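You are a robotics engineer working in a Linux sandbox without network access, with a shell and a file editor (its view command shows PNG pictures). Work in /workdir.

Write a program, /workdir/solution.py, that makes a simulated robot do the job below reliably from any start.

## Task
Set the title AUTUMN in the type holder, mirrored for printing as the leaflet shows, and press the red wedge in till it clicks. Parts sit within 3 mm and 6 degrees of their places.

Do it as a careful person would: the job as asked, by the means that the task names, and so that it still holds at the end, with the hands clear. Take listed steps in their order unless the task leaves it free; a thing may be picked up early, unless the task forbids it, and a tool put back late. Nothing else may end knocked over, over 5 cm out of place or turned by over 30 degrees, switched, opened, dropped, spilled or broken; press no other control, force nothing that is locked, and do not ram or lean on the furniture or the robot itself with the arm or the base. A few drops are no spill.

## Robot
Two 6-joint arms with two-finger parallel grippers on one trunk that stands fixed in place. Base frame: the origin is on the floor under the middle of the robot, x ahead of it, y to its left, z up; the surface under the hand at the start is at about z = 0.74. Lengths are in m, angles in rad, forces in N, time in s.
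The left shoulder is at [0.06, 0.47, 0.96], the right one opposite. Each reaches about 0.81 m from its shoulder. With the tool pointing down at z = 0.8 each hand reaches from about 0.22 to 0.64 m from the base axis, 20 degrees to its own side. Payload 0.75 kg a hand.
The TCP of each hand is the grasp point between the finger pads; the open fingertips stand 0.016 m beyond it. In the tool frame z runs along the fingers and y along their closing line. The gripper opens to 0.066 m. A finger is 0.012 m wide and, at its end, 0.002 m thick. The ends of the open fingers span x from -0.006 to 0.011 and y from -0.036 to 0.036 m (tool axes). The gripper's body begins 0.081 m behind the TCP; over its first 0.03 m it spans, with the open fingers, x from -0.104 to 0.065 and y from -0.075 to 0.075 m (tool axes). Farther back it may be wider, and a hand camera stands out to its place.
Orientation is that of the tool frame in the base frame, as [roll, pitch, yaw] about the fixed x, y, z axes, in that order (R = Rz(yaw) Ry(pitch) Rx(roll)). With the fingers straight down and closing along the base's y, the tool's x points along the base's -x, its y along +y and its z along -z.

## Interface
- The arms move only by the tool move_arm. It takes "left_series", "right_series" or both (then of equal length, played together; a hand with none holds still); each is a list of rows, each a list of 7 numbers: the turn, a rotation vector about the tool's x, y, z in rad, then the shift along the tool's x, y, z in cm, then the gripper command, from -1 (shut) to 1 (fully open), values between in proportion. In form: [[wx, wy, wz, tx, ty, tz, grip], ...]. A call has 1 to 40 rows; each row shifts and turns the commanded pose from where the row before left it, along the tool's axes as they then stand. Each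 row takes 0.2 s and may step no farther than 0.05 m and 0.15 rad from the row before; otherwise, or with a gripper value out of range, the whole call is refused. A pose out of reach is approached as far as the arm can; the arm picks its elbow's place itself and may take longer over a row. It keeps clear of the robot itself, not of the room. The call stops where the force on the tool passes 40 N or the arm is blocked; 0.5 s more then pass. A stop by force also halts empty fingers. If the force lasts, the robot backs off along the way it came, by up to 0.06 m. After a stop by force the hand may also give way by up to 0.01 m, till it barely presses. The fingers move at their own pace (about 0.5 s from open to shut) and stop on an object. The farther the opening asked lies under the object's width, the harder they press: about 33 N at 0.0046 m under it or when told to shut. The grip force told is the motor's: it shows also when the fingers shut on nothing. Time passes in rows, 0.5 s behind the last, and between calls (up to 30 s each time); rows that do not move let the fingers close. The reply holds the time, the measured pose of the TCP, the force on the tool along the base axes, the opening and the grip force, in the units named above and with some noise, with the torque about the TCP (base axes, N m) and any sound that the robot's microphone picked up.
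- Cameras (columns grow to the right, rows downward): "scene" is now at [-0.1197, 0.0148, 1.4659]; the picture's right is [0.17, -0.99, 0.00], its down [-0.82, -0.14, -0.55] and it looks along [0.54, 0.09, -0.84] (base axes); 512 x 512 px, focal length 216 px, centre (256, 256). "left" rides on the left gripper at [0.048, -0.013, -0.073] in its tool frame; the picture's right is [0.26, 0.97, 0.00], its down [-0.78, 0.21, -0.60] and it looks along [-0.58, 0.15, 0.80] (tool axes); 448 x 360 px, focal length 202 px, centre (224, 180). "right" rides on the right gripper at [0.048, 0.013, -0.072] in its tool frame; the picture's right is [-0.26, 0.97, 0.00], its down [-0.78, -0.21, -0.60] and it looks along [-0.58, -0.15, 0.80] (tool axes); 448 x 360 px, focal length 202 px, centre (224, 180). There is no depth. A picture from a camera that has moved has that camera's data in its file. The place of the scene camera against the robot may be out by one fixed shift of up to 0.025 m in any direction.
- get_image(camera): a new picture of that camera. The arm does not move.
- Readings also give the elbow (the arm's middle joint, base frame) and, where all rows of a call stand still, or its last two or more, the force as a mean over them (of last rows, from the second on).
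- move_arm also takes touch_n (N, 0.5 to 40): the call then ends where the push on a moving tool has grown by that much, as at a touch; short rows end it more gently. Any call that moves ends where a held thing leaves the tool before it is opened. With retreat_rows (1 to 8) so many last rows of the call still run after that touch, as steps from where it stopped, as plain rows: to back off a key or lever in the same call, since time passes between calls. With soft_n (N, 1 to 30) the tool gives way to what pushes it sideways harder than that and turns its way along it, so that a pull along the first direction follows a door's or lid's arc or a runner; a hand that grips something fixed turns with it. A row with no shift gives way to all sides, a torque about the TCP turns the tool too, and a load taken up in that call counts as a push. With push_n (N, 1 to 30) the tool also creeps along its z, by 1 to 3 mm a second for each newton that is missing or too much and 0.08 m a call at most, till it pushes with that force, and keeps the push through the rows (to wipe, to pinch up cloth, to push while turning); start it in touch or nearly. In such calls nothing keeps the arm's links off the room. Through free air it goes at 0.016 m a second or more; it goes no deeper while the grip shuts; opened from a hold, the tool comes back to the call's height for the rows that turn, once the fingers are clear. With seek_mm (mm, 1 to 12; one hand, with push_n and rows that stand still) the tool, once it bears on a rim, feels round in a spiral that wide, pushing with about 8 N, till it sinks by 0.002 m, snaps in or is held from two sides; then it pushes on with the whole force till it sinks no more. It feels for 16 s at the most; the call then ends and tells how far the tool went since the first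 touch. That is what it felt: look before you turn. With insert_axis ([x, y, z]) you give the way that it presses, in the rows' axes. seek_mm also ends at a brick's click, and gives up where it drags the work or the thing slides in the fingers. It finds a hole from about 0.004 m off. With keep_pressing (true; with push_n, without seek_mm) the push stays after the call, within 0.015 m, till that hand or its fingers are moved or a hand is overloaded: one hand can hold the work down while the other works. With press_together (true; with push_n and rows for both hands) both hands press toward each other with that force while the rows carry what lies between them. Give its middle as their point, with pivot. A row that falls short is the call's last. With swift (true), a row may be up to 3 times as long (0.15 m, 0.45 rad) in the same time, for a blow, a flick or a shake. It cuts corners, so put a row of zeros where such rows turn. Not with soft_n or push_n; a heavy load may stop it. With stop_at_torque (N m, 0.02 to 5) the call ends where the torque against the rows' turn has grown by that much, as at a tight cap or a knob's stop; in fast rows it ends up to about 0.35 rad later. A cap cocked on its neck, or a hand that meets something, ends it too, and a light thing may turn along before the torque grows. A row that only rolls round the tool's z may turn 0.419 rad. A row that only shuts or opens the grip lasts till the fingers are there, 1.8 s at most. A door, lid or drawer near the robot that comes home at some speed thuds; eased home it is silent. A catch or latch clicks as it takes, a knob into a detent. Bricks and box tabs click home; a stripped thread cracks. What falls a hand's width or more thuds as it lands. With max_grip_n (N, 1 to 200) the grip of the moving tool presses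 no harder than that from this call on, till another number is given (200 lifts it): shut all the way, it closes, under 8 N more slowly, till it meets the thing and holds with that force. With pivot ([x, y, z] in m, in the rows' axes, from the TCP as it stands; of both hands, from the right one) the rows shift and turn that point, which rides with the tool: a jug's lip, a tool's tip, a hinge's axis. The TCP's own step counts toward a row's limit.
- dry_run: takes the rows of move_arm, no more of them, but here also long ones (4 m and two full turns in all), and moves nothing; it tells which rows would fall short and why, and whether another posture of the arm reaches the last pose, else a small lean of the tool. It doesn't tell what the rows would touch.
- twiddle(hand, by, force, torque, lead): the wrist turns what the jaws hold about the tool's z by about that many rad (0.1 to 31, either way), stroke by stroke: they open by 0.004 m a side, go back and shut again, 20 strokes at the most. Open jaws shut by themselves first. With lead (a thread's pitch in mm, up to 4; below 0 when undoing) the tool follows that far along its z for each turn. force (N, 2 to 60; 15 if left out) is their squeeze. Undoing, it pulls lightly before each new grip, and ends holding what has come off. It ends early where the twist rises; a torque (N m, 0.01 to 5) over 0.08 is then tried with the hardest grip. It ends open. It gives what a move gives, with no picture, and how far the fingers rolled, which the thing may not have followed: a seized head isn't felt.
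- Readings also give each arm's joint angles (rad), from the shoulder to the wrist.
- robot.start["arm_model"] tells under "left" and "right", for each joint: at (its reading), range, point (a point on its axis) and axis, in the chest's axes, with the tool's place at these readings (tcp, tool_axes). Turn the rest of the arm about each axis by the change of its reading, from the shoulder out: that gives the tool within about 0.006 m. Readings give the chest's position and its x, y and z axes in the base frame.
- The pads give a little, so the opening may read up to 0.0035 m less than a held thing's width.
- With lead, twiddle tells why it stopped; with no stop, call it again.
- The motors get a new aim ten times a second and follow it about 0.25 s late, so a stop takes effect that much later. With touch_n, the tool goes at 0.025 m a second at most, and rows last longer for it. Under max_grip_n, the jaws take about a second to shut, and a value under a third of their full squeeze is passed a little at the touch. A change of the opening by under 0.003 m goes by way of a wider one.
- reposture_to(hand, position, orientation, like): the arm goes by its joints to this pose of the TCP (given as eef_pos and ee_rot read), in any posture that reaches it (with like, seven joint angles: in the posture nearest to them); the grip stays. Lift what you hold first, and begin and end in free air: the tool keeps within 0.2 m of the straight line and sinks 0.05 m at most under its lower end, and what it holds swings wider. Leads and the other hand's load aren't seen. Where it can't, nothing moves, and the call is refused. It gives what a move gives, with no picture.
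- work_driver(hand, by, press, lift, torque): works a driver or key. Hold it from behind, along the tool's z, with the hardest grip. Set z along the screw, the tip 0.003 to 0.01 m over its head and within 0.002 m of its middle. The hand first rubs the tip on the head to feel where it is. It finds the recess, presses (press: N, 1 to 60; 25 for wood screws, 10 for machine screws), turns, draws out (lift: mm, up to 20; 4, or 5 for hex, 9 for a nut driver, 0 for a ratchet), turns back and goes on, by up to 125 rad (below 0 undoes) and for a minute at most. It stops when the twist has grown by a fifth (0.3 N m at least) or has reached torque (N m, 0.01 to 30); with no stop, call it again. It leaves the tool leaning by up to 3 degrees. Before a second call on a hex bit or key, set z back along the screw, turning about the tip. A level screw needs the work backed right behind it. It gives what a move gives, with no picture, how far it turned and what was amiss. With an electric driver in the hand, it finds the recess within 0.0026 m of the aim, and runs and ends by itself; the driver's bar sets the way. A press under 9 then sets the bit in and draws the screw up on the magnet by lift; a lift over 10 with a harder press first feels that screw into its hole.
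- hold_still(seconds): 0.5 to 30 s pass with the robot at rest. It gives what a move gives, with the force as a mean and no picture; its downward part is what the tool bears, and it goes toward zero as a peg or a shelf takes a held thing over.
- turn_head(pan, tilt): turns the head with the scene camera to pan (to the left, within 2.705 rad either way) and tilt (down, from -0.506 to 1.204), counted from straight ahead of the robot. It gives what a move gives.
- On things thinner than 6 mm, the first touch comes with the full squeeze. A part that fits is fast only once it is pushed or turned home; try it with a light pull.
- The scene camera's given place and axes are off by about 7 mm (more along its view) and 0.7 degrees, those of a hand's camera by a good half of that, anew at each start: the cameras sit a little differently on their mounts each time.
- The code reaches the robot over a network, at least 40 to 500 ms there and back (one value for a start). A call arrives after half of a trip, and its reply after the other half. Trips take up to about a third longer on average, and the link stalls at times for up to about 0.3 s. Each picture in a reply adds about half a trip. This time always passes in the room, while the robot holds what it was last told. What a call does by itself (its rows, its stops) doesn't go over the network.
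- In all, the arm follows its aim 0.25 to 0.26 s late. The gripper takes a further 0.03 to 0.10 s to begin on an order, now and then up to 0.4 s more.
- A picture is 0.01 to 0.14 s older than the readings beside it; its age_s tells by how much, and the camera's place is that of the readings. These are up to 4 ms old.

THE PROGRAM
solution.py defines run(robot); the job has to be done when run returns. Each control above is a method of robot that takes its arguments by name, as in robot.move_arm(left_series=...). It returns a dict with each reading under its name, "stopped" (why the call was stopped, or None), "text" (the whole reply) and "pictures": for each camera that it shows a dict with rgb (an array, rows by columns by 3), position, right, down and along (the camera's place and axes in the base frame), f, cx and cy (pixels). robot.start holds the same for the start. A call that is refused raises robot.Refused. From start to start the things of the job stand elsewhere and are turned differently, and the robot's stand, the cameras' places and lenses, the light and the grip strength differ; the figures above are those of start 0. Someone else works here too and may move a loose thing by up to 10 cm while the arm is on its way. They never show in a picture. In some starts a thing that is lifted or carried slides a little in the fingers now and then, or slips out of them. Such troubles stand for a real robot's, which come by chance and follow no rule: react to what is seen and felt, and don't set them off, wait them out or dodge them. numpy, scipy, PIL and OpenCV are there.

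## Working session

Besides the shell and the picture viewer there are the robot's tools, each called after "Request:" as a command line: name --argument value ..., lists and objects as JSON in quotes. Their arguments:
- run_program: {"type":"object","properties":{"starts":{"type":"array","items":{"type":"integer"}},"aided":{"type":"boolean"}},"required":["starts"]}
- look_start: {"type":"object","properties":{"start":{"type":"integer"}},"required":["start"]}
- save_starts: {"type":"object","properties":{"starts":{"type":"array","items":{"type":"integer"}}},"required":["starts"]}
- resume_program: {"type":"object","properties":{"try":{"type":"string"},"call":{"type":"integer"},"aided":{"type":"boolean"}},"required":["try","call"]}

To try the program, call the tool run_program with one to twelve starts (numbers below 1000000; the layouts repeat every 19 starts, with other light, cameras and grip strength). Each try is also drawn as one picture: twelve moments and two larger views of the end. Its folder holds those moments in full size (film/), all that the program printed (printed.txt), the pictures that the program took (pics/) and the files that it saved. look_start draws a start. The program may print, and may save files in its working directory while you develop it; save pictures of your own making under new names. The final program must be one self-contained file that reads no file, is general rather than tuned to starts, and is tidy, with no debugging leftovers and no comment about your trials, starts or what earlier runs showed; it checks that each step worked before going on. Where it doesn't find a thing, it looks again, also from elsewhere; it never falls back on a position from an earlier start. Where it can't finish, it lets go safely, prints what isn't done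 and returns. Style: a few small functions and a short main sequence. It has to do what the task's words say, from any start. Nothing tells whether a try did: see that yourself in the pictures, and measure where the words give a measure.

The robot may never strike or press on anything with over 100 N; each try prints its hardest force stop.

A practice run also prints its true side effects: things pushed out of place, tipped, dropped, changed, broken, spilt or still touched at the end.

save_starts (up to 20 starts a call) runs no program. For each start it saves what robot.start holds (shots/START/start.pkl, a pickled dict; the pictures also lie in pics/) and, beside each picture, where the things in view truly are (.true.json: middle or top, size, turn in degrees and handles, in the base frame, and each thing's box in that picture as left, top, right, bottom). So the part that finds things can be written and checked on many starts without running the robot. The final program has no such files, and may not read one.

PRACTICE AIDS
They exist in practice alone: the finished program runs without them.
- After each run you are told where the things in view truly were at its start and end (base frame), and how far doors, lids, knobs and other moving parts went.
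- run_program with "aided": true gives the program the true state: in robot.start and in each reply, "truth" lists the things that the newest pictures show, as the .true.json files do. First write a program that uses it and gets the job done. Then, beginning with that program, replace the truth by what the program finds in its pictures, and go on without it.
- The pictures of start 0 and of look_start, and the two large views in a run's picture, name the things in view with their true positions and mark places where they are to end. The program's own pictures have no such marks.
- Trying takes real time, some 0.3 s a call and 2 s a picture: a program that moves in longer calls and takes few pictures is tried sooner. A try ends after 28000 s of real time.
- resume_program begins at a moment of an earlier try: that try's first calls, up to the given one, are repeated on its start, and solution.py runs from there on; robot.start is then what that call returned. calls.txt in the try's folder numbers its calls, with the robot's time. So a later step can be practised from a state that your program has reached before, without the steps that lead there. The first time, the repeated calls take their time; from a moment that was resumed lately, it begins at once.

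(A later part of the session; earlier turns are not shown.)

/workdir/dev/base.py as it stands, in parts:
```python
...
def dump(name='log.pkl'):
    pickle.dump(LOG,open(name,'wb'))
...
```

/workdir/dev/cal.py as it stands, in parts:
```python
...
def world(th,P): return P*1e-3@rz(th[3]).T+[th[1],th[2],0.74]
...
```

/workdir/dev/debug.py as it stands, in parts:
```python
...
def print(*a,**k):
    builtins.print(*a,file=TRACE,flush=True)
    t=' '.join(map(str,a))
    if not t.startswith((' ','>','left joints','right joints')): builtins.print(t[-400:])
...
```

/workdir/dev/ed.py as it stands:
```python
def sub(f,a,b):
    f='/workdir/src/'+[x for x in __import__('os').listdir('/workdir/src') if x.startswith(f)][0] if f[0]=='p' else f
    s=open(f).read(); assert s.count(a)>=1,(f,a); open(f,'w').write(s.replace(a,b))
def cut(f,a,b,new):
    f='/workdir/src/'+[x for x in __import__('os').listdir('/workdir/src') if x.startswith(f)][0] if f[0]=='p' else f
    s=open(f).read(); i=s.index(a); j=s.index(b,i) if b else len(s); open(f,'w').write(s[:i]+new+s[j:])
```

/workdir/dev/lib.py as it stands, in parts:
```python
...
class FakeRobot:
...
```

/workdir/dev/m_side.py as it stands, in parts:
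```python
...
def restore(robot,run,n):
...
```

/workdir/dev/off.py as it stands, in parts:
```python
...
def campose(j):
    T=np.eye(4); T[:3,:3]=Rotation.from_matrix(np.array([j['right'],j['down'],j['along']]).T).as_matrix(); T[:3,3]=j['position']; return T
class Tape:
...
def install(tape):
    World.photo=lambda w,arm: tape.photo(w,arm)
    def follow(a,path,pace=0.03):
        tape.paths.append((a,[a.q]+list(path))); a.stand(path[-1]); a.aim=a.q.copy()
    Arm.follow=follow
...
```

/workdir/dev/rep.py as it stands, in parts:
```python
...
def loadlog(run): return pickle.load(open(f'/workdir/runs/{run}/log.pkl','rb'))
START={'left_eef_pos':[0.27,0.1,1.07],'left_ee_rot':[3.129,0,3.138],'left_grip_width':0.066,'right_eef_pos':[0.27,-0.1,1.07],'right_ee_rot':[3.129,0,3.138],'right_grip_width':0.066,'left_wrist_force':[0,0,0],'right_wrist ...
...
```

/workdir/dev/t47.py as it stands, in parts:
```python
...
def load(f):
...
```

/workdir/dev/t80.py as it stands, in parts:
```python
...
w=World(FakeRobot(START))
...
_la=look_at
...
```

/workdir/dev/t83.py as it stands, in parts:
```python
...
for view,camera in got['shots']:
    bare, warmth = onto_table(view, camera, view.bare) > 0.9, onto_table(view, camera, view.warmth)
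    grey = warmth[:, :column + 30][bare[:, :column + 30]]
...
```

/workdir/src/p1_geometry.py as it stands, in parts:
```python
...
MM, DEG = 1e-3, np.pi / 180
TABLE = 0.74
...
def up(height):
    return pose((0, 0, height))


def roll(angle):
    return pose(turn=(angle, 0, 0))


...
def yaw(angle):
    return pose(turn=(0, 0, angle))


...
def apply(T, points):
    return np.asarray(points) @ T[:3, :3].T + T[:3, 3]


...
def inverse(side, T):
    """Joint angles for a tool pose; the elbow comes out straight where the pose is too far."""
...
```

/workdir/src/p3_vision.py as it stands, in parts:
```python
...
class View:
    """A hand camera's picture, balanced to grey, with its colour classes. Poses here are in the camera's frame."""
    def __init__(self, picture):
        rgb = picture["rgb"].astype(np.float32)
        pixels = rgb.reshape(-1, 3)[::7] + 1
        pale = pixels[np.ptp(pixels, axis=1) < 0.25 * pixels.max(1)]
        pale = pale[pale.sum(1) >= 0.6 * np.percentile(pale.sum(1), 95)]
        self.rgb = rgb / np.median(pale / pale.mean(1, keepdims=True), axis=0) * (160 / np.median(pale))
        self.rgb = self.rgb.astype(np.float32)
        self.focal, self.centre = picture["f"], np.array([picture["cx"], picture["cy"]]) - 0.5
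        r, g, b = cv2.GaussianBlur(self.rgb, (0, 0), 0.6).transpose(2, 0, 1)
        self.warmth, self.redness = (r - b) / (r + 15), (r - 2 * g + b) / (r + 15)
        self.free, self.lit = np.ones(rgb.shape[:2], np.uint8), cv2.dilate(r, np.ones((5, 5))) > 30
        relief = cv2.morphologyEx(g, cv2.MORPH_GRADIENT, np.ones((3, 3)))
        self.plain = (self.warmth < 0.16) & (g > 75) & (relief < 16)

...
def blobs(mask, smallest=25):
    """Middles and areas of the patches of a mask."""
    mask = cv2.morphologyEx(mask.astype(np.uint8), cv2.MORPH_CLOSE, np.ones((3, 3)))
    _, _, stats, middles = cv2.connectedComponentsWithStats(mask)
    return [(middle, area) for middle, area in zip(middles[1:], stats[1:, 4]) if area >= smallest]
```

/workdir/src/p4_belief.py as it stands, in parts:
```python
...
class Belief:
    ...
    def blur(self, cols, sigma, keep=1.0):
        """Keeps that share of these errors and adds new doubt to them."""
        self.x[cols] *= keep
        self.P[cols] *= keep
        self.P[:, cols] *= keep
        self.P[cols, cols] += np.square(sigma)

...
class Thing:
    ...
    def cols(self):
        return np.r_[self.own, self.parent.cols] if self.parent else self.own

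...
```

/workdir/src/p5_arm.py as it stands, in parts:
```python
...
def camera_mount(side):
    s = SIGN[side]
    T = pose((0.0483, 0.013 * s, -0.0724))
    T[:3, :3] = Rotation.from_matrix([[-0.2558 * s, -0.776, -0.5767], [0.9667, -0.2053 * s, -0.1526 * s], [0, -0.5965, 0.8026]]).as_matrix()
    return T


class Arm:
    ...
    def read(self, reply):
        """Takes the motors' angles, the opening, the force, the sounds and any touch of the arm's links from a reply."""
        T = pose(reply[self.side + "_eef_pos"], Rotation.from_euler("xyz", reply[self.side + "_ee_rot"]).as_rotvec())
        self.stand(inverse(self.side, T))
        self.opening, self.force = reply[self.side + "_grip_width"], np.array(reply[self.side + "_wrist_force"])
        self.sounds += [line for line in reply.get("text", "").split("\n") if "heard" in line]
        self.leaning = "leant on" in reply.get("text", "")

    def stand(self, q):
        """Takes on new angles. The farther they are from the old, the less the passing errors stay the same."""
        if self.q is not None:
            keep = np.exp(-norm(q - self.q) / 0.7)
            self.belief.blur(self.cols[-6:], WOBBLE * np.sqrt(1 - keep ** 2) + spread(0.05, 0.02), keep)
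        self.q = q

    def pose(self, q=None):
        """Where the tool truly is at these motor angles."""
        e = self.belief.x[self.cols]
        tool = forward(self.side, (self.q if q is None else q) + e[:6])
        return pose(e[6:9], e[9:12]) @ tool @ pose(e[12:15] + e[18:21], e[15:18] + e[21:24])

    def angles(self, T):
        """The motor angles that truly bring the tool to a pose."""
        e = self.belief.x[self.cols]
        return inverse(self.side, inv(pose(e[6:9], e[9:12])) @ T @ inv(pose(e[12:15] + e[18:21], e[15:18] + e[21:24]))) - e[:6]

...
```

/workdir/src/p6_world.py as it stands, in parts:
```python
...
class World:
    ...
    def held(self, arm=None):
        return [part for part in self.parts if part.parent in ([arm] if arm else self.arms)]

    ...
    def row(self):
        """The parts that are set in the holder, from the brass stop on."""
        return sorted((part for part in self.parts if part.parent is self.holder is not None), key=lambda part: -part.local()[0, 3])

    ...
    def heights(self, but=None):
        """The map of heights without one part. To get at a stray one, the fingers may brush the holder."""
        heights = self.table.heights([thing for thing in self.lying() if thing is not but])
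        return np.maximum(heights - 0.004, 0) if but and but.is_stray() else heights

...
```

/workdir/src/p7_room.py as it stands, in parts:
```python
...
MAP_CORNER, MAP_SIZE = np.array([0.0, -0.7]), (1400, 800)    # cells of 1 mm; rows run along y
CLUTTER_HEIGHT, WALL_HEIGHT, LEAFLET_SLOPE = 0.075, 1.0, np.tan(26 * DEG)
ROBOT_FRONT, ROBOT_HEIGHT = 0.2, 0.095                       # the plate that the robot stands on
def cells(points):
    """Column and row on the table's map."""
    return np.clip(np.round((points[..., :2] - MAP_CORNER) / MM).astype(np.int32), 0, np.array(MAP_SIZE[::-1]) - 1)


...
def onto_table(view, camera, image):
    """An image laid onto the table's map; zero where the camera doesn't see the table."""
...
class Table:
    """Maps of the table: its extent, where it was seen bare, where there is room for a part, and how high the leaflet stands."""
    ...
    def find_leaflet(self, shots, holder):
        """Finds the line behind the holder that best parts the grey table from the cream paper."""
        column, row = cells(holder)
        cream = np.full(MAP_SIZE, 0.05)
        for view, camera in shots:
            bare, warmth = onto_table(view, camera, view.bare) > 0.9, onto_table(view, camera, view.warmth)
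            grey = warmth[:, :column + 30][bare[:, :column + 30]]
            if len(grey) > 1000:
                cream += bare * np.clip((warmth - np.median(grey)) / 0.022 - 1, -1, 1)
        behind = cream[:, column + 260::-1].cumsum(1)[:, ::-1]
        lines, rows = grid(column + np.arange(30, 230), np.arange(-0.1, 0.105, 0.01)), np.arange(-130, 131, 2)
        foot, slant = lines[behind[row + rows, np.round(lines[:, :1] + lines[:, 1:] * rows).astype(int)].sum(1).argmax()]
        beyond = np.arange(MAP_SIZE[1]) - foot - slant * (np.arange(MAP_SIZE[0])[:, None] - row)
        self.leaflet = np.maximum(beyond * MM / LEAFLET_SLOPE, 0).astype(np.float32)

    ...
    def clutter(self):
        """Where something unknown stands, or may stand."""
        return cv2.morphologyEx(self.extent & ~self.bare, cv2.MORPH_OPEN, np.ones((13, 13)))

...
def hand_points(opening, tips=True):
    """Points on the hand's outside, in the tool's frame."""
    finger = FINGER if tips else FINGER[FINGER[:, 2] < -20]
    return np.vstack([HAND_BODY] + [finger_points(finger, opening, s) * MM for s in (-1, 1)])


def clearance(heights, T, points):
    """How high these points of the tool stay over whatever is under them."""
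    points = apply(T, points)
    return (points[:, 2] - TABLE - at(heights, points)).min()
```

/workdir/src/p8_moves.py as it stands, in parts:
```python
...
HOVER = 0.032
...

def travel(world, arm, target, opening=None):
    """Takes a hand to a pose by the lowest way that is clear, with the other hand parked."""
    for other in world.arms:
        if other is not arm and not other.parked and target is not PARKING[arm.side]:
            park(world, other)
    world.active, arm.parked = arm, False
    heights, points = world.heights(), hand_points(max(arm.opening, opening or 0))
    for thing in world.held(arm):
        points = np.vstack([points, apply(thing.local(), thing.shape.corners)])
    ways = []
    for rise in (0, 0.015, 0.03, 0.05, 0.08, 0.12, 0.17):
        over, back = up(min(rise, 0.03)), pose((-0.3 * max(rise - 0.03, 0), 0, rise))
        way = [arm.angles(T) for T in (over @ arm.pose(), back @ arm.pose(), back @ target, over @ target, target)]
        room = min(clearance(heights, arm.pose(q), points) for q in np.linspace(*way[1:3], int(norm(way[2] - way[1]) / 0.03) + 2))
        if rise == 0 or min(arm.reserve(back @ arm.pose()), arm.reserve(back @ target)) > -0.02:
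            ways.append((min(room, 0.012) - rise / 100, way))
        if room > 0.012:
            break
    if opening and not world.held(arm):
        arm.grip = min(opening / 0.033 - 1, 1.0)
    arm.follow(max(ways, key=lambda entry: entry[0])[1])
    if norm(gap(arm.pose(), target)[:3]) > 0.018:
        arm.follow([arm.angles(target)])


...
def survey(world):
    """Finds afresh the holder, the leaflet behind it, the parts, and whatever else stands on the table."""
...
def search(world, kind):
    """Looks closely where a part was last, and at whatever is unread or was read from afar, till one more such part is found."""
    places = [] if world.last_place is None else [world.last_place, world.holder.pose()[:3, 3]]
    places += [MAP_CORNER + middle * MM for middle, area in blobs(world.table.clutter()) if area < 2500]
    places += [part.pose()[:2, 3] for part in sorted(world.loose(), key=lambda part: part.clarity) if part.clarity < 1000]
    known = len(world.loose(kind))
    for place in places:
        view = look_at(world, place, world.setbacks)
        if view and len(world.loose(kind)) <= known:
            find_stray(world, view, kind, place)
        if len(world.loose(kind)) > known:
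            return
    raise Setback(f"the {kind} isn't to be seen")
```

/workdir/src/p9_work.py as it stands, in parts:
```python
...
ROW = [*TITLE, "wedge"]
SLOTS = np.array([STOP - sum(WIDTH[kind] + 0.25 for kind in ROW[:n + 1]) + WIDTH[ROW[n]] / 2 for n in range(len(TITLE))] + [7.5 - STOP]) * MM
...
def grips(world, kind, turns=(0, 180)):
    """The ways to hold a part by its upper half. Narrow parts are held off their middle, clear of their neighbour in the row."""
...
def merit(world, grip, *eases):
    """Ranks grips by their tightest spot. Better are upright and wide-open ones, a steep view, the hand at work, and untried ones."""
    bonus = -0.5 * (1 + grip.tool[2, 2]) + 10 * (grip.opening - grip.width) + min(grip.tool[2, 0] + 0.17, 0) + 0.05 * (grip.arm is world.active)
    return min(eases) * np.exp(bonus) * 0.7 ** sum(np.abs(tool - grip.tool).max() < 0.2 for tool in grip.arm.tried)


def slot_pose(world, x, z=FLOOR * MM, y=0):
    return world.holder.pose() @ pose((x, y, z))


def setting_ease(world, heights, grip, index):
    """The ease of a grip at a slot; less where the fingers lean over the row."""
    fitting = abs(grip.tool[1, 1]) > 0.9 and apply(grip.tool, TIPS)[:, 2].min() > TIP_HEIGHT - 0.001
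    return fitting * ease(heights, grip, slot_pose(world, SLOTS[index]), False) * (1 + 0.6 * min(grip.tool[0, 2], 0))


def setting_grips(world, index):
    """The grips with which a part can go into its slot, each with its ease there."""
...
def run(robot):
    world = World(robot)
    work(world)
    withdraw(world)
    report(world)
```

View /workdir/dev/o.png

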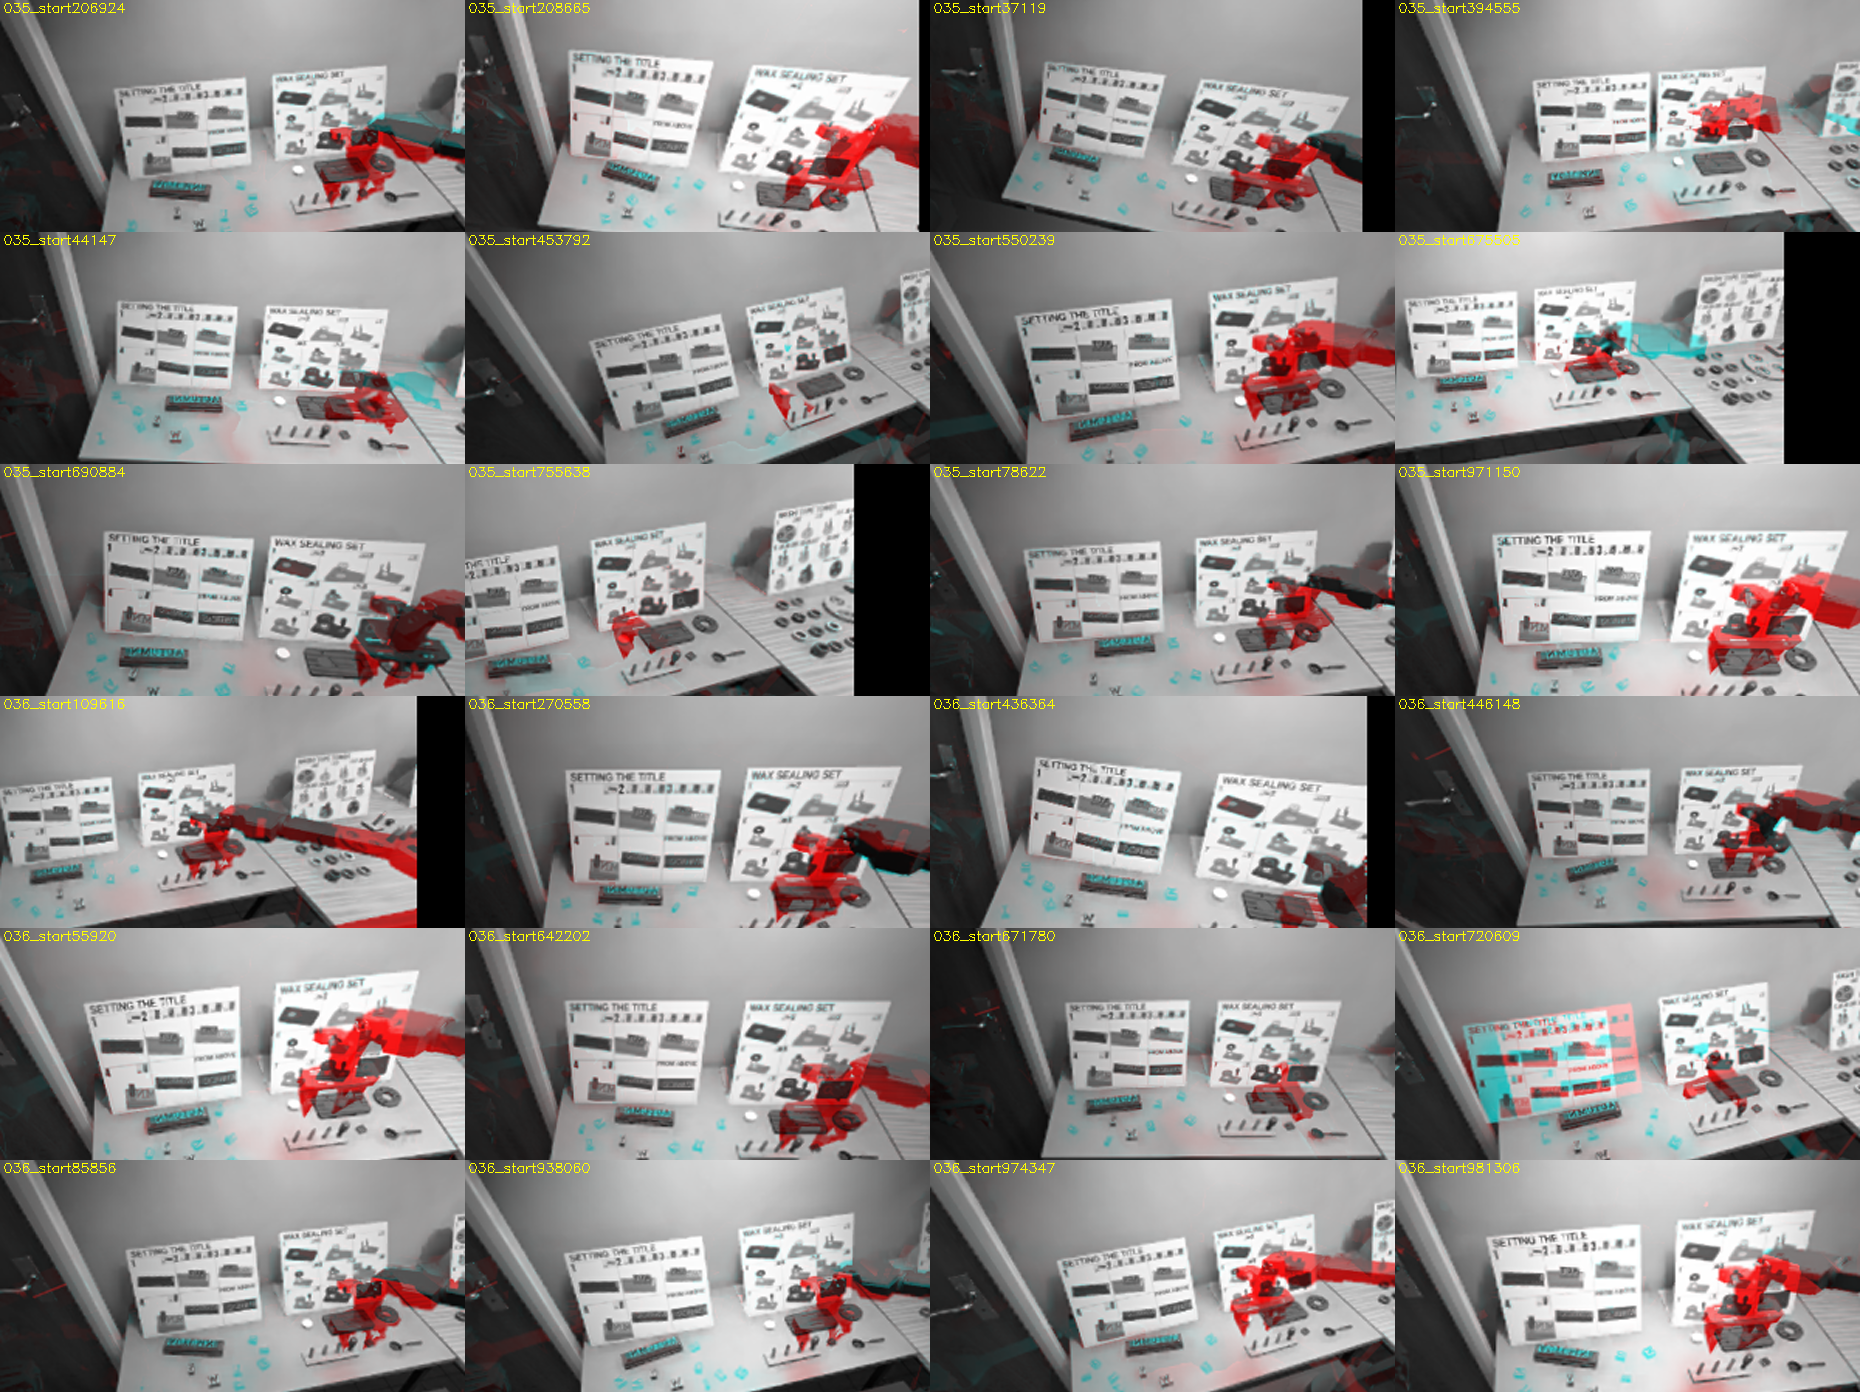

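```bash
cd /workdir; python - <<'E'
exec(open('dev/ed.py').read())
sub('p3','''        rgb = picture["rgb"].astype(np.float32)
''','''        rgb = picture["rgb"].astype(np.float32)
        self.in_colour = cv2.blur(rgb, (3, 3)).max(2) < 245    # overexposed pixels have lost their tint
''')
sub('p7','''onto_table(view, camera, view.bare) > 0.9, onto_table''','''onto_table(view, camera, view.bare * view.in_colour) > 0.9, onto_table''')
E
cat > dev/t84.py <<'E'
# foot line error of the first survey, as recorded and with the pictures overexposed
exec(open('/workdir/dev/off.py').read())
from multiprocessing import Pool
LEAF,HOLD=pickle.load(open('/workdir/dev/leaf.pkl','rb'))
def leafframe(x): return pose((*x['centre'][:2],TABLE))@yaw(np.radians(x['yaw']+90))@pose((-0.0965,0,0))
class Done(Exception): pass
def one(run):
    s=int(run.split('start')[1])%19
    tape=Tape(run); install(tape); w=World(FakeRobot(START)); got={}
    def fl(t,shots,holder): got['shots']=shots; got['h']=holder; raise Done
    keep=Table.find_leaflet; Table.find_leaflet=fl
    try: survey(w)
    except Done: pass
    finally: Table.find_leaflet=keep
    hc=[x for c in ('scene','left','right') for x in json.load(open(f'/workdir/shots/{s}/pics/000_{c}.true.json'))['things'] if x['name']=='type holder'][0]['centre']
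    F=pose((*(got['h'][:2]-hc[:2]),0))@leafframe(LEAF[s])
    return dict(run=run,h=got['h'],F=F,shots=[(v.pic,v.free,c) for v,c in got['shots']])
if __name__=='__main__':
    runs=[os.path.basename(d) for d in sorted(glob.glob('/workdir/runs/03[3-6]_start*'))]
    with Pool(2) as p: out=p.map(one,runs)
    pickle.dump(out,open('/workdir/dev/feet.pkl','wb'))
E
time OMP_NUM_THREADS=1 python dev/t84.py
cat > dev/t85.py <<'E'
exec(open('/workdir/dev/off.py').read())
from multiprocessing import Pool
def one(e):
    line=e['run'].ljust(16); res=[]
    for top in (None,'old',265,290):
        shots=[]
        for p,free,c in e['shots']:
            rgb=p['rgb']
            if top not in (None,'old'): rgb=np.clip(rgb*max(top/np.percentile(rgb.max(2),90),1),0,255).astype(np.uint8)
            v=View(dict(p,rgb=rgb)); v.free=free
            if top=='old': v.in_colour=np.ones_like(v.in_colour)
            shots.append((v,c))
        t=Table(); t.find_leaflet(shots,e['h'])
        errs=[round(1000*(np.argmax(t.leaflet[cells(p)[1]]>0)/1000-p[0])) for p in apply(e['F'],[(0,y,0) for y in (-0.2,0,0.2)])]
        line+=f' | {top} '+' '.join('%4d'%x for x in errs); res.append(errs)
    return line,res
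with Pool(2) as p: out=p.map(one,pickle.load(open('/workdir/dev/feet.pkl','rb')))
for l,_ in out: print(l)
R=np.array([r for _,r in out]); print('max',R.max((0,2)),'min',R.min((0,2)),'mean',R.mean((0,2)))
E
OMP_NUM_THREADS=1 python dev/t85.py
```

```text
033_start1       | None   -1    2    5 | old   -1    2    5 | 265   -1    2    5 | 290    0    3    6
033_start1022    | None    3    4    4 | old    3    4    4 | 265    1    4    6 | 290    4    5    5
033_start14      | None    1    3    5 | old    1    3    5 | 265    1    3    5 | 290    1    3    5
033_start2003    | None    3    5    7 | old    3    5    7 | 265    3    5    7 | 290    3    5    7
033_start2008    | None   -2    0    2 | old   -2    0    2 | 265   -2    0    2 | 290   -2    0    2
033_start2010    | None    3    3    4 | old    3    3    4 | 265    4    4    5 | 290    4    4    5
033_start2013    | None    3    4    5 | old    3    4    5 | 265    3    4    5 | 290    3    4    5
033_start2017    | None    3    4    5 | old    3    4    5 | 265    3    4    5 | 290    3    4    5
033_start2025    | None    2    1    0 | old    2    1    0 | 265    2    1    0 | 290    2    1    0
033_start5       | None    4    4    3 | old    4    4    3 | 265    4    4    3 | 290    7    5    3
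033_start655802  | None    2    2    3 | old    2    2    3 | 265    2    2    3 | 290    2    2    3
033_start8       | None    3    2    2 | old    3    2    2 | 265    3    2    2 | 290    4    3    3
034_start189868  | None   -2    4    9 | old   -2    4    9 | 265   -2    4    9 | 290   -2    4    9
034_start320733  | None    2    2    1 | old    2    2    1 | 265    2    2    1 | 290    3    3    2
034_start328531  | None    2    4    6 | old    2    4    6 | 265    2    4    6 | 290    2    4    6
034_start359525  | None    6    5    5 | old    6    5    5 | 265    6    5    5 | 290    6    5    5
034_start375503  | None    5    5    4 | old    5    5    4 | 265    5    5    4 | 290    5    5    4
034_start552517  | None    4    3    2 | old    4    3    2 | 265    1    2    3 | 290    1    2    3
034_start62610   | None    5    3    1 | old    5    3    1 | 265    3    3    2 | 290    3    3    2
034_start635806  | None    1    3    5 | old    1    3    5 | 265    1    3    5 | 290    1    3    5
034_start786573  | None    4    3    2 | old    4    3    2 | 265    4    3    2 | 290    5    4    3
034_start796036  | None    1    2    4 | old    1    2    4 | 265    1    2    4 | 290    1    2    4
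034_start801895  | None    2    4    7 | old    2    4    7 | 265    2    4    7 | 290    2    4    7
034_start968491  | None    3    3    4 | old    3    3    4 | 265    3    3    4 | 290    2    4    7
035_start206924  | None    0    2    4 | old    0    2    4 | 265    0    2    4 | 290    0    2    4
035_start208665  | None    4    3    3 | old    4    3    3 | 265    4    3    3 | 290    4    3    3
035_start37119   | None    1    3    4 | old    1    3    4 | 265    2    4    5 | 290    2    4    5
035_start394555  | None   -1    3    5 | old   -1    3    5 | 265   -1    3    5 | 290    0    4    6
035_start44147   | None    3    2    1 | old    3    2    1 | 265    3    2    1 | 290    3    2    1
035_start453792  | None    2    3    3 | old    2    3    3 | 265    1    4    6 | 290    3    4    4
035_start550239  | None    1    2    3 | old    4    3    2 | 265    1    2    3 | 290    4    3    2
035_start675505  | None    6    4    3 | old    6    4    3 | 265    6    4    3 | 290    4    4    5
035_start690884  | None    4    4    3 | old    4    4    3 | 265    4    4    3 | 290    4    4    3
035_start755638  | None    1    3    5 | old    1    3    5 | 265    1    3    5 | 290    2    4    6
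035_start78622   | None    1    4    6 | old    1    4    6 | 265    1    4    6 | 290    1    4    6
035_start971150  | None    2    3    4 | old    2    3    4 | 265    2    3    4 | 290    2    3    4
036_start109616  | None    3    3    2 | old    3    3    2 | 265    3    3    2 | 290    3    3    2
036_start270558  | None    4    4    5 | old    4    4    5 | 265    4    4    5 | 290    5    5    6
036_start436364  | None    4    3    2 | old    4    3    2 | 265    4    3    2 | 290    4    3    2
036_start446148  | None    1    5    9 | old    1    5    9 | 265    1    5    9 | 290    4    6    8
036_start55920   | None    2    3    4 | old    2    3    4 | 265    2    3    4 | 290    2    3    4
036_start642202  | None    2    4    6 | old    2    4    6 | 265    2    4    6 | 290    3    5    7
036_start671780  | None    1    2    3 | old    1    2    3 | 265    1    2    3 | 290    1    2    3
036_start720609  | None    2    2    3 | old   22   24   27 | 265    2    2    3 | 290    2    2    3
036_start85856   | None   -1    1    3 | old   -1    1    3 | 265   -1    1    3 | 290   -1    1    3
036_start938060  | None    3    0   -2 | old    3    0   -2 | 265    3    0   -2 | 290    4    1   -1
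036_start974347  | None    2    4    6 | old    2    4    6 | 265    2    4    6 | 290    5    4    4
036_start981306  | None    4    4    3 | old    4    4    3 | 265    2    4    6 | 290    5    5    4
max [ 9 27  9  9] min [-2 -2 -2 -2] mean [3.035 3.514 3.076 3.396]
real	3m14.143s
user	6m12.088s
sys	0m1.896s
```

```bash
cd /workdir; python - <<'E'
exec(open('dev/ed.py').read())
sub('p7','''        self.leaflet = np.maximum(beyond * MM / LEAFLET_SLOPE, 0).astype(np.float32)''',
'''        self.leaflet = np.maximum((beyond * MM + LEAFLET_MARGIN) / LEAFLET_SLOPE, 0).astype(np.float32)''')
sub('p7','''CLUTTER_HEIGHT, WALL_HEIGHT, LEAFLET_SLOPE = 0.075, 1.0, np.tan(26 * DEG)''',
'''CLUTTER_HEIGHT, WALL_HEIGHT, LEAFLET_SLOPE, LEAFLET_MARGIN = 0.075, 1.0, np.tan(26 * DEG), 0.005''')
sub('p8','''def travel(world, arm, target, opening=None):''',
'''def room_on_way(world, heights, poses, points):
    """The least clearance along these poses. Midway, the longer the way, the wider a berth the leaflet gets."""
    berths = 0.08 * norm(poses[-1][:3, 3] - poses[0][:3, 3]) * np.sin(np.linspace(0, np.pi, len(poses)))
    return min(min(clearance(heights, T, points), clearance(world.table.leaflet, pose((berth, 0, 0)) @ T, points))
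               for T, berth in zip(poses, berths))


def travel(world, arm, target, opening=None):''')
sub('p8','''        room = min(clearance(heights, arm.pose(q), points) for q in np.linspace(*way[1:3], int(norm(way[2] - way[1]) / 0.03) + 2))
''','''        room = room_on_way(world, heights, [arm.pose(q) for q in np.linspace(*way[1:3], int(norm(way[2] - way[1]) / 0.03) + 2)], points)
''')
sub('p8','''    """Looks closely where a part was last, and at whatever is unread or was read from afar, till one more such part is found."""
    places = [] if world.last_place is None else [world.last_place, world.holder.pose()[:3, 3]]
    places += [MAP_CORNER + middle * MM for middle, area in blobs(world.table.clutter()) if area < 2500]
''','''    """Looks closely round where a part was last, and at whatever is unread or was read from afar, till one more such part is found."""
    places, unread = [], world.table.clutter()
    if world.last_place is not None:
        near = cv2.circle(np.zeros_like(unread), cells(world.last_place).tolist(), 110, 1, -1)
        places += [world.last_place, *(MAP_CORNER + middle * MM for middle, _ in blobs(unread & near, 300)), world.holder.pose()[:3, 3]]
    places += [MAP_CORNER + middle * MM for middle, area in blobs(unread) if area < 2500]
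''')
E
cat >> dev/t80.py <<'E'
print('--- the long move again')
arm=w.arms[1]; j=json.load(open(tape.d+'139_right.json'))
for name,Lf in (('fixed map',w.table.leaflet),('map 27 mm too far back',np.roll(w.table.leaflet,27,1)*(np.arange(800)>100))):
    arm.stand(inverse('right',campose(j)@inv(camera_mount('right')))); true=w.table.leaflet; w.table.leaflet=Lf; World.look=lambda w,a:None; n=len(tape.paths)
    _la(w,np.array([0.549,0.025]),1); w.table.leaflet=true
    for a,path in tape.paths[n:]:
        qs=np.vstack([np.linspace(p,q,20) for p,q in zip(path,path[1:])])
        print(name,a.side,[a.pose(q)[:3,3] for q in path],'room over true leaflet %.3f'%min(clearance(np.roll(true,8,1)*(np.arange(800)>100),a.pose(q),hand_points(0.066)) for q in qs))
E
python dev/t80.py
```

```text
first [(-0.5, 0.581), (-0.3, 0.585), (-0.1, 0.589), (0.1, 0.593)] [('A', array([0.361, 0.047])), ('V', array([ 0.427, -0.061])), ('W', array([ 0.372, -0.123])), ('T', array([ 0.423, -0.289])), ('U', array([0.488, 0.024])), ('wedge', array([0.55, 0.02])), ('N', array([ 0.46 , -0.115])), ('U', array([ 0.483, -0.327])), ('holder', array([ 0.535, -0.126]))]
second [(-0.5, 0.576), (-0.3, 0.582), (-0.1, 0.588), (0.1, 0.594)] [('A', array([ 0.534, -0.193]), np.float64(1114.3821568764295)), ('U', array([ 0.534, -0.168]), np.float64(646.3612201967102)), ('W', array([ 0.37, -0.12]), np.float64(903.0130989815278)), ('V', array([ 0.426, -0.057]), np.float64(574.157749243909)), ('N', array([ 0.458, -0.111]), np.float64(867.3048405646999)), ('wedge', array([0.55 , 0.025]), np.float64(460.62552152444846)), ('U', array([0.488, 0.028]), np.float64(803.3333359991368)), ('holder', array([ 0.534, -0.122]), 0)]
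clutter [(array([ 0.445, -0.553]), np.int32(74838))]
look at [ 0.423 -0.289  0.74 ] (1,) {}
    right [array([ 0.525, -0.225,  0.806]), array([ 0.525, -0.225,  0.821]), array([ 0.525, -0.225,  0.821]), array([ 0.403, -0.249,  0.832]), array([ 0.403, -0.249,  0.832]), array([ 0.403, -0.249,  0.817])] room 0.019
look at [ 0.415 -0.394] (1,) {}
look at [ 0.379 -0.356] (1,) {}
    right [array([ 0.403, -0.249,  0.819]), array([ 0.403, -0.249,  0.819]), array([ 0.403, -0.249,  0.819]), array([ 0.359, -0.317,  0.817]), array([ 0.359, -0.317,  0.817]), array([ 0.359, -0.317,  0.817])] room 0.039
look at [ 0.535 -0.123  0.74 ] (1,) {}
    right [array([ 0.535, -0.122,  0.824]), array([ 0.535, -0.122,  0.824]), array([ 0.535, -0.122,  0.824]), array([ 0.49 , -0.121,  0.817]), array([ 0.49 , -0.121,  0.817]), array([ 0.49 , -0.121,  0.817])] room 0.025
look at [0.549 0.025] (1,) {}
    right [array([ 0.584, -0.434,  0.829]), array([ 0.584, -0.434,  0.859]), array([ 0.569, -0.434,  0.909]), array([0.495, 0.004, 0.897]), array([0.51 , 0.004, 0.847]), array([0.51 , 0.004, 0.817])] room 0.002
--- the long move again
fixed map right [array([ 0.584, -0.434,  0.828]), array([ 0.584, -0.434,  0.858]), array([ 0.569, -0.434,  0.908]), array([0.494, 0.004, 0.897]), array([0.509, 0.004, 0.847]), array([0.509, 0.004, 0.817])] room over true leaflet 0.019
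map 27 mm too far back right [array([ 0.584, -0.434,  0.828]), array([ 0.584, -0.434,  0.828]), array([ 0.584, -0.434,  0.828]), array([ 0.27, -0.36,  0.96]), array([ 0.27, -0.36,  0.96]), array([ 0.27, -0.36,  0.96])] room over true leaflet 0.019
map 27 mm too far back left [array([0.267, 0.359, 0.959]), array([0.267, 0.359, 0.959]), array([0.267, 0.359, 0.959]), array([0.492, 0.022, 0.809]), array([0.492, 0.022, 0.809]), array([0.492, 0.022, 0.809])] room over true leaflet 0.053
```

```bash
cd /workdir; cat > dev/t86.py <<'E'
exec(open('/workdir/dev/off.py').read())
from multiprocessing import Pool
def one(r):
    L=loadlog(r); out=[]
    w=restore(L['end'],L); row=w.row(); base=w.table.leaflet.copy(); new=np.roll(base,-5,1); new[:,-5:]=base[:,-5:]
    for Lf in (base,new):
        w.table.leaflet=Lf; e=[]
        for i in range(7):
            w.parts=row[:i]; S=setting_grips(w,i); e.append(max(merit(w,g,v) for v,g in S))
        out.append(np.round(e,2))
    # rises of the logged long moves
    rises=[]; install(T:=Tape(r)); looks=L['log']
    for c,side,q0,path,q1,*_ in L['moves']:
        if len(path)!=5: continue
        prev=[e for e in looks if e['call']>=c]
        if not prev or prev[0]['n']<8: continue
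        w=restore(prev[0]['before'],L); w.table.leaflet=new; a=w.arms[side=='right']
        for o in w.arms: o.parked=True
        a.q=q0; old=a.pose(path[1])[2,3]-a.pose(q0)[2,3]; n=len(T.paths); travel(w,a,a.pose(path[-1]))
        p=T.paths[n][1]; rises.append((round(old*1000),round((a.pose(p[2])[2,3]-a.pose(q0)[2,3])*1000),bool(w.held(a))))
    return r,out,len(rises),[x for x in rises if abs(x[1]-x[0])>8]
runs=[f.split('/')[1] for f in sorted(glob.glob('runs/03[24]*/log.pkl'))]
with Pool(2) as p:
    for r,out,n,ch in p.imap(one,runs): print(r,out[0],out[1] if np.abs(out[0]-out[1]).max()>0.02 else 'same',n,ch)
E
time OMP_NUM_THREADS=1 python dev/t86.py
```

```text
032_start1022 [1.23 1.23 1.23 1.1  0.98 0.88 0.74] same 51 [(30, 15, True)]
032_start18998 [1.04 0.9  0.84 0.74 0.48 0.05 0.57] same 57 [(0, 50, False)]
032_start2003 [1.23 1.23 1.23 1.23 1.23 1.1  1.1 ] same 38 [(30, 15, True)]
032_start2010 [1.23 1.23 1.23 1.1  0.95 0.88 0.72] same 37 [(30, 15, True), (0, 15, False), (30, 50, True)]
032_start2022 [1.23 1.23 1.23 1.23 1.23 1.1  1.1 ] same 48 [(30, 15, True)]
032_start655802 [1.04 0.9  0.84 0.75 0.5  0.15 0.67] same 51 [(0, 15, False)]
034_start189868 [1.2  1.22 1.23 1.23 1.23 1.23 1.23] same 30 [(30, 15, True), (0, 50, False), (30, 50, True), (0, 50, False)]
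034_start320733 [1.   1.15 1.18 1.2  1.22 1.23 1.23] same 37 [(0, 80, False), (15, 0, False)]
034_start328531 [1.04 0.9  0.84 0.72 0.48 0.38 0.8 ] same 56 [(30, 15, True), (15, 30, True), (15, 0, False), (30, 15, False), (50, 30, False), (50, 120, True)]
034_start359525 [1.1  1.12 1.14 1.16 1.16 1.17 1.17] same 31 [(15, 0, False)]
034_start375503 [1.22 1.23 1.23 1.23 1.23 1.23 1.23] same 42 [(30, 15, True), (80, 120, True)]
034_start552517 [0.77 1.07 1.12 1.14 1.16 1.17 1.17] same 56 [(15, 0, False), (0, 30, False)]
034_start62610 [0.68 0.91 1.1  1.13 1.14 1.16 1.17] same 56 [(0, 50, False), (30, 50, False)]
034_start635806 [1.12 1.14 1.16 1.17 1.17 1.17 1.17] same 37 [(15, 0, False)]
034_start786573 [0.57 1.04 1.1  1.14 1.16 1.16 1.17] same 51 []
034_start796036 [1.2  1.2  1.22 1.23 1.23 1.23 1.23] same 35 [(50, 80, True)]
034_start801895 [1.06 1.04 0.9  1.1  1.18 1.2  1.22] same 42 [(15, 50, False), (50, 120, True)]
034_start968491 [1.04 1.04 1.15 1.2  1.2  1.22 1.23] same 54 [(15, 0, False), (0, 30, False), (15, 120, True)]
real	0m15.381s
user	0m28.024s
sys	0m1.381s
```

```bash
cd /workdir; cat > dev/t87.py <<'E'
exec(open('/workdir/dev/off.py').read())
LEAF,HOLD=pickle.load(open('/workdir/dev/leaf.pkl','rb'))
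# arm errors as learnt in all logged tries, applied to the tight layouts
E=[]
for f in sorted(glob.glob('runs/03[248]*/log.pkl')+glob.glob('runs/02[59]*/log.pkl')):
    r=f.split('/')[1]; L=loadlog(r); w=restore(L['end'])
    th=[x for e in L['log'] for x in e['truth'] or [] if x['name']=='type holder'][-1]
    E.append((r,[w.belief.x[a.cols].copy() for a in w.arms],w.holder.pose()[:2,3]-th['centre'][:2]))
for run in ('032_start18998','034_start328531','032_start1022'):
    L=loadlog(run); w=restore(L['end'],L); row=w.row(); base=w.table.leaflet; w.table.leaflet=np.roll(base,-5,1)
    off0=[o for r,_,o in E if r==run][0]
    for a in w.arms: a.tried=[]
    for i in (4,5,6):
        w.parts=row[:i]; res=[]
        for r,es,off in E:
            for a,e in zip(w.arms,es):
                w.belief.x[a.cols]=e; w.belief.x[a.cols[6:8]]+=off0-off
            H=w.heights(); v,g=max(((setting_ease(w,H,g,i),g) for g in grips(w,ROW[i])),key=lambda x:x[0])
            res.append((round(v,2),g.arm.side[0],round(np.degrees(np.arcsin(g.tool[2,0])))))
        print(run,ROW[i],sorted(res)[:8],'median',np.median([x[0] for x in res]))
E
time OMP_NUM_THREADS=1 python dev/t87.py | sed 's/np.float64//g'
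```

```text
032_start18998 M [((0.43), 'r', -40), ((0.43), 'r', 40), ((0.45), 'r', 40), ((0.46), 'r', 40), ((0.46), 'r', 40), ((0.46), 'r', 40), ((0.47), 'r', 40), ((0.47), 'r', 40)] median 0.53
032_start18998 N [((0.02), 'r', 40), ((0.04), 'r', 40), ((0.05), 'r', 40), ((0.05), 'r', 40), ((0.07), 'r', 40), ((0.07), 'r', 40), ((0.08), 'r', 40), ((0.1), 'l', 40)] median 0.16
032_start18998 wedge [((-0.01), 'l', 40), ((0.05), 'l', 40), ((0.18), 'l', -40), ((0.37), 'l', 40), ((0.39), 'l', -40), ((0.42), 'l', -40), ((0.42), 'l', 40), ((0.42), 'l', 40)] median 0.57
034_start328531 M [((0.36), 'r', 40), ((0.36), 'r', 40), ((0.38), 'r', 40), ((0.4), 'r', 40), ((0.4), 'r', 40), ((0.4), 'r', 40), ((0.41), 'r', 40), ((0.41), 'r', 40)] median 0.46
034_start328531 N [((-0.09), 'r', 40), ((-0.05), 'r', 40), ((0.09), 'l', -40), ((0.28), 'l', 40), ((0.31), 'l', -40), ((0.34), 'l', -40), ((0.34), 'l', 40), ((0.34), 'l', 40)] median 0.49
034_start328531 wedge [((0.37), 'l', 40), ((0.42), 'l', 40), ((0.53), 'l', -40), ((0.67), 'l', 40), ((0.71), 'l', -40), ((0.72), 'l', 40), ((0.73), 'l', 40), ((0.73), 'l', 40)] median 0.86
032_start1022 M [((0.79), 'r', 20), ((0.79), 'r', 20), ((0.79), 'r', 20), ((0.79), 'r', 20), ((0.79), 'r', 20), ((0.79), 'r', 20), ((0.79), 'r', 20), ((0.79), 'r', 20)] median 0.79
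032_start1022 N [((0.7), 'r', 25), ((0.7), 'r', 25), ((0.7), 'r', 30), ((0.7), 'r', 30), ((0.7), 'r', 30), ((0.7), 'r', 30), ((0.7), 'r', 30), ((0.7), 'r', 30)] median 0.75
032_start1022 wedge [((0.48), 'r', 35), ((0.5), 'r', 35), ((0.51), 'r', -40), ((0.51), 'r', 35), ((0.52), 'r', -40), ((0.52), 'r', 35), ((0.53), 'r', 35), ((0.53), 'r', 35)] median 0.6
real	0m10.065s
user	0m9.307s
sys	0m0.576s
```

```bash
cd /workdir; python - <<'E'
import pickle,numpy as np
s=pickle.load(open('shots/0/start.pkl','rb'))
m=s['arm_model']['right']
print([ (j['range']) for j in (m['joints'] if isinstance(m,dict) and 'joints' in m else m)])
E
cat > dev/t88.py <<'E'
exec(open('/workdir/dev/t87.py').read().split('for run in')[0])
LEANS=LEANS+(45,-45,50,-50)
for run,i in (('032_start18998',5),('034_start328531',5),('032_start18998',6)):
    L=loadlog(run); w=restore(L['end'],L); row=w.row(); base=w.table.leaflet; w.table.leaflet=np.roll(base,-5,1)
    off0=[o for r,_,o in E if r==run][0]; w.parts=row[:i]; res=[]
    for r,es,off in E:
        for a,e in zip(w.arms,es):
            w.belief.x[a.cols]=e; w.belief.x[a.cols[6:8]]+=off0-off
        H=w.heights(); S=[(setting_ease(w,H,g,i),g) for g in grips(w,ROW[i]) if g.opening-g.width>0.01]
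        lean=lambda g:round(np.degrees(np.arcsin(g.tool[2,0])))
        best=max(v for v,g in S if abs(lean(g))<=40); txt=[]
        for v,g in sorted(S,key=lambda x:-x[0])[:7]:
            T=slot_pose(w,SLOTS[i])@g.tool
            txt.append('    %s lean %d ease %.2f q %s hover %s room %.3f'%(g.arm.side[0],lean(g),v,g.arm.angles(T).round(2),g.arm.angles(up(HOVER)@T).round(2),clearance(H,T,hand_points(g.opening,False))))
        res.append((best,r,txt))
    for best,r,txt in sorted(res)[:2]: print(run,ROW[i],'errors of',r,'best %.2f'%best); print('\n'.join(txt))
E
python dev/t88.py
```

```text
032_start18998 N errors of 029_start655802 best 0.02
    r lean 45 ease 0.13 q [0.6  1.16 0.77 0.84 0.87 1.84] hover [0.6  1.09 0.79 0.81 0.9  1.89] room 0.005
    r lean -45 ease 0.08 q [ 0.6   1.17  0.73  0.83  0.89 -1.28] hover [ 0.6   1.11  0.75  0.8   0.92 -1.23] room 0.006
    l lean -50 ease 0.05 q [ 0.55  1.18  0.76  0.99  0.95 -1.64] hover [ 0.55  1.12  0.78  0.97  0.98 -1.6 ] room 0.020
    r lean 40 ease 0.02 q [0.62 1.18 0.67 0.68 0.93 1.99] hover [0.62 1.13 0.68 0.66 0.97 2.03] room 0.018
    l lean -45 ease -0.01 q [ 0.57  1.19  0.69  0.86  0.98 -1.51] hover [ 0.57  1.13  0.71  0.84  1.01 -1.47] room 0.028
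    r lean -40 ease -0.05 q [ 0.62  1.2   0.62  0.68  0.96 -1.13] hover [ 0.62  1.14  0.63  0.66  1.   -1.09] room 0.015
    l lean 50 ease -0.06 q [0.53 1.2  0.76 1.01 0.95 1.47] hover [0.53 1.13 0.79 0.99 0.98 1.51] room 0.017
032_start18998 N errors of 034_start796036 best 0.04
    r lean 45 ease 0.14 q [0.59 1.15 0.77 0.88 0.85 1.84] hover [0.59 1.09 0.79 0.86 0.88 1.89] room 0.005
    r lean -45 ease 0.12 q [ 0.59  1.16  0.76  0.89  0.86 -1.29] hover [ 0.59  1.09  0.77  0.86  0.89 -1.25] room 0.006
    r lean 40 ease 0.04 q [0.61 1.18 0.68 0.73 0.92 1.99] hover [0.61 1.12 0.69 0.71 0.96 2.03] room 0.018
    r lean -40 ease 0.01 q [ 0.61  1.19  0.65  0.74  0.93 -1.14] hover [ 0.61  1.13  0.66  0.72  0.96 -1.11] room 0.015
    r lean -50 ease -0.14 q [ 0.57  1.14  0.83  1.05  0.82 -1.45] hover [ 0.57  1.08  0.85  1.02  0.85 -1.4 ] room -0.003
    r lean 35 ease -0.18 q [0.62 1.23 0.53 0.6  1.02 2.12] hover [0.62 1.18 0.53 0.58 1.06 2.15] room 0.031
    r lean -35 ease -0.26 q [ 0.63  1.25  0.49  0.6   1.04 -1.  ] hover [ 0.63  1.2   0.49  0.59  1.08 -0.97] room 0.024
034_start328531 N errors of 034_start796036 best -0.09
    r lean 45 ease 0.05 q [0.62 1.18 0.73 0.85 0.82 1.92] hover [0.62 1.11 0.75 0.82 0.85 1.96] room 0.005
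    r lean -45 ease 0.03 q [ 0.63  1.18  0.71  0.86  0.83 -1.21] hover [ 0.63  1.12  0.72  0.83  0.86 -1.17] room 0.006
    l lean 50 ease -0.02 q [0.52 1.19 0.75 0.91 1.07 1.53] hover [0.52 1.13 0.78 0.89 1.1  1.57] room 0.011
    l lean -50 ease -0.02 q [ 0.53  1.19  0.73  0.9   1.08 -1.59] hover [ 0.53  1.13  0.75  0.88  1.1  -1.55] room 0.014
    l lean 45 ease -0.02 q [0.54 1.19 0.7  0.79 1.09 1.64] hover [0.54 1.13 0.72 0.77 1.12 1.68] room 0.019
    l lean -45 ease -0.06 q [ 0.55  1.2   0.67  0.78  1.1  -1.48] hover [ 0.55  1.14  0.69  0.76  1.13 -1.44] room 0.022
    r lean 40 ease -0.09 q [0.64 1.21 0.61 0.69 0.9  2.08] hover [0.64 1.15 0.62 0.67 0.94 2.11] room 0.018
034_start328531 N errors of 025_start2026 best -0.05
    r lean 45 ease 0.08 q [0.62 1.17 0.74 0.86 0.81 1.91] hover [0.62 1.11 0.76 0.83 0.84 1.95] room 0.005
    r lean -45 ease 0.05 q [ 0.63  1.18  0.71  0.85  0.82 -1.21] hover [ 0.63  1.12  0.73  0.82  0.86 -1.17] room 0.006
    l lean -50 ease 0.03 q [ 0.53  1.19  0.75  0.91  1.07 -1.6 ] hover [ 0.53  1.12  0.77  0.89  1.1  -1.56] room 0.014
    l lean 50 ease 0.03 q [0.52 1.19 0.76 0.92 1.07 1.52] hover [0.52 1.12 0.79 0.89 1.09 1.56] room 0.011
    l lean 45 ease 0.03 q [0.54 1.19 0.71 0.79 1.09 1.64] hover [0.54 1.12 0.73 0.77 1.12 1.68] room 0.019
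    l lean -45 ease 0.00 q [ 0.55  1.19  0.69  0.78  1.09 -1.48] hover [ 0.55  1.13  0.71  0.76  1.13 -1.45] room 0.022
    r lean 40 ease -0.05 q [0.64 1.2  0.63 0.7  0.89 2.07] hover [0.64 1.14 0.64 0.68 0.93 2.1 ] room 0.018
032_start18998 wedge errors of 034_start796036 best -0.01
    l lean 45 ease 0.09 q [0.53 1.18 0.73 0.79 1.07 1.64] hover [0.53 1.11 0.75 0.77 1.1  1.68] room 0.025
    l lean -45 ease 0.05 q [ 0.53  1.18  0.71  0.78  1.08 -1.47] hover [ 0.54  1.12  0.72  0.76  1.11 -1.43] room 0.027
    l lean 40 ease -0.01 q [0.55 1.19 0.66 0.67 1.11 1.76] hover [0.55 1.13 0.67 0.65 1.15 1.8 ] room 0.032
    l lean -40 ease -0.09 q [ 0.56  1.2   0.62  0.65  1.13 -1.36] hover [ 0.56  1.15  0.63  0.64  1.16 -1.32] room 0.034
    r lean 50 ease -0.18 q [0.61 1.24 0.65 0.97 0.85 1.83] hover [0.61 1.17 0.68 0.94 0.87 1.87] room -0.020
    r lean -50 ease -0.19 q [ 0.61  1.24  0.63  0.97  0.86 -1.31] hover [ 0.61  1.17  0.66  0.95  0.88 -1.27] room -0.002
    l lean 35 ease -0.23 q [0.57 1.22 0.55 0.54 1.18 1.87] hover [0.57 1.17 0.55 0.53 1.22 1.91] room 0.039
032_start18998 wedge errors of 025_start2026 best 0.05
    l lean 45 ease 0.13 q [0.53 1.17 0.75 0.79 1.07 1.64] hover [0.53 1.11 0.76 0.77 1.1  1.68] room 0.025
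    l lean -45 ease 0.11 q [ 0.53  1.17  0.72  0.79  1.07 -1.48] hover [ 0.53  1.11  0.74  0.77  1.11 -1.44] room 0.027
    l lean 40 ease 0.05 q [0.55 1.18 0.68 0.67 1.1  1.76] hover [0.55 1.12 0.69 0.65 1.14 1.79] room 0.032
    l lean -40 ease -0.01 q [ 0.56  1.19  0.64  0.66  1.12 -1.36] hover [ 0.56  1.13  0.65  0.64  1.16 -1.33] room 0.034
    r lean 50 ease -0.14 q [0.61 1.23 0.67 0.97 0.84 1.81] hover [0.61 1.16 0.7  0.95 0.86 1.85] room -0.020
    l lean 35 ease -0.16 q [0.57 1.21 0.57 0.54 1.17 1.87] hover [0.57 1.16 0.58 0.53 1.21 1.9 ] room 0.039
    r lean -50 ease -0.17 q [ 0.61  1.24  0.63  0.97  0.85 -1.3 ] hover [ 0.61  1.17  0.66  0.94  0.88 -1.26] room -0.002Traceback (most recent call last):
  File "<stdin>", line 4, in <module>
TypeError: string indices must be integers, not 'str'
```

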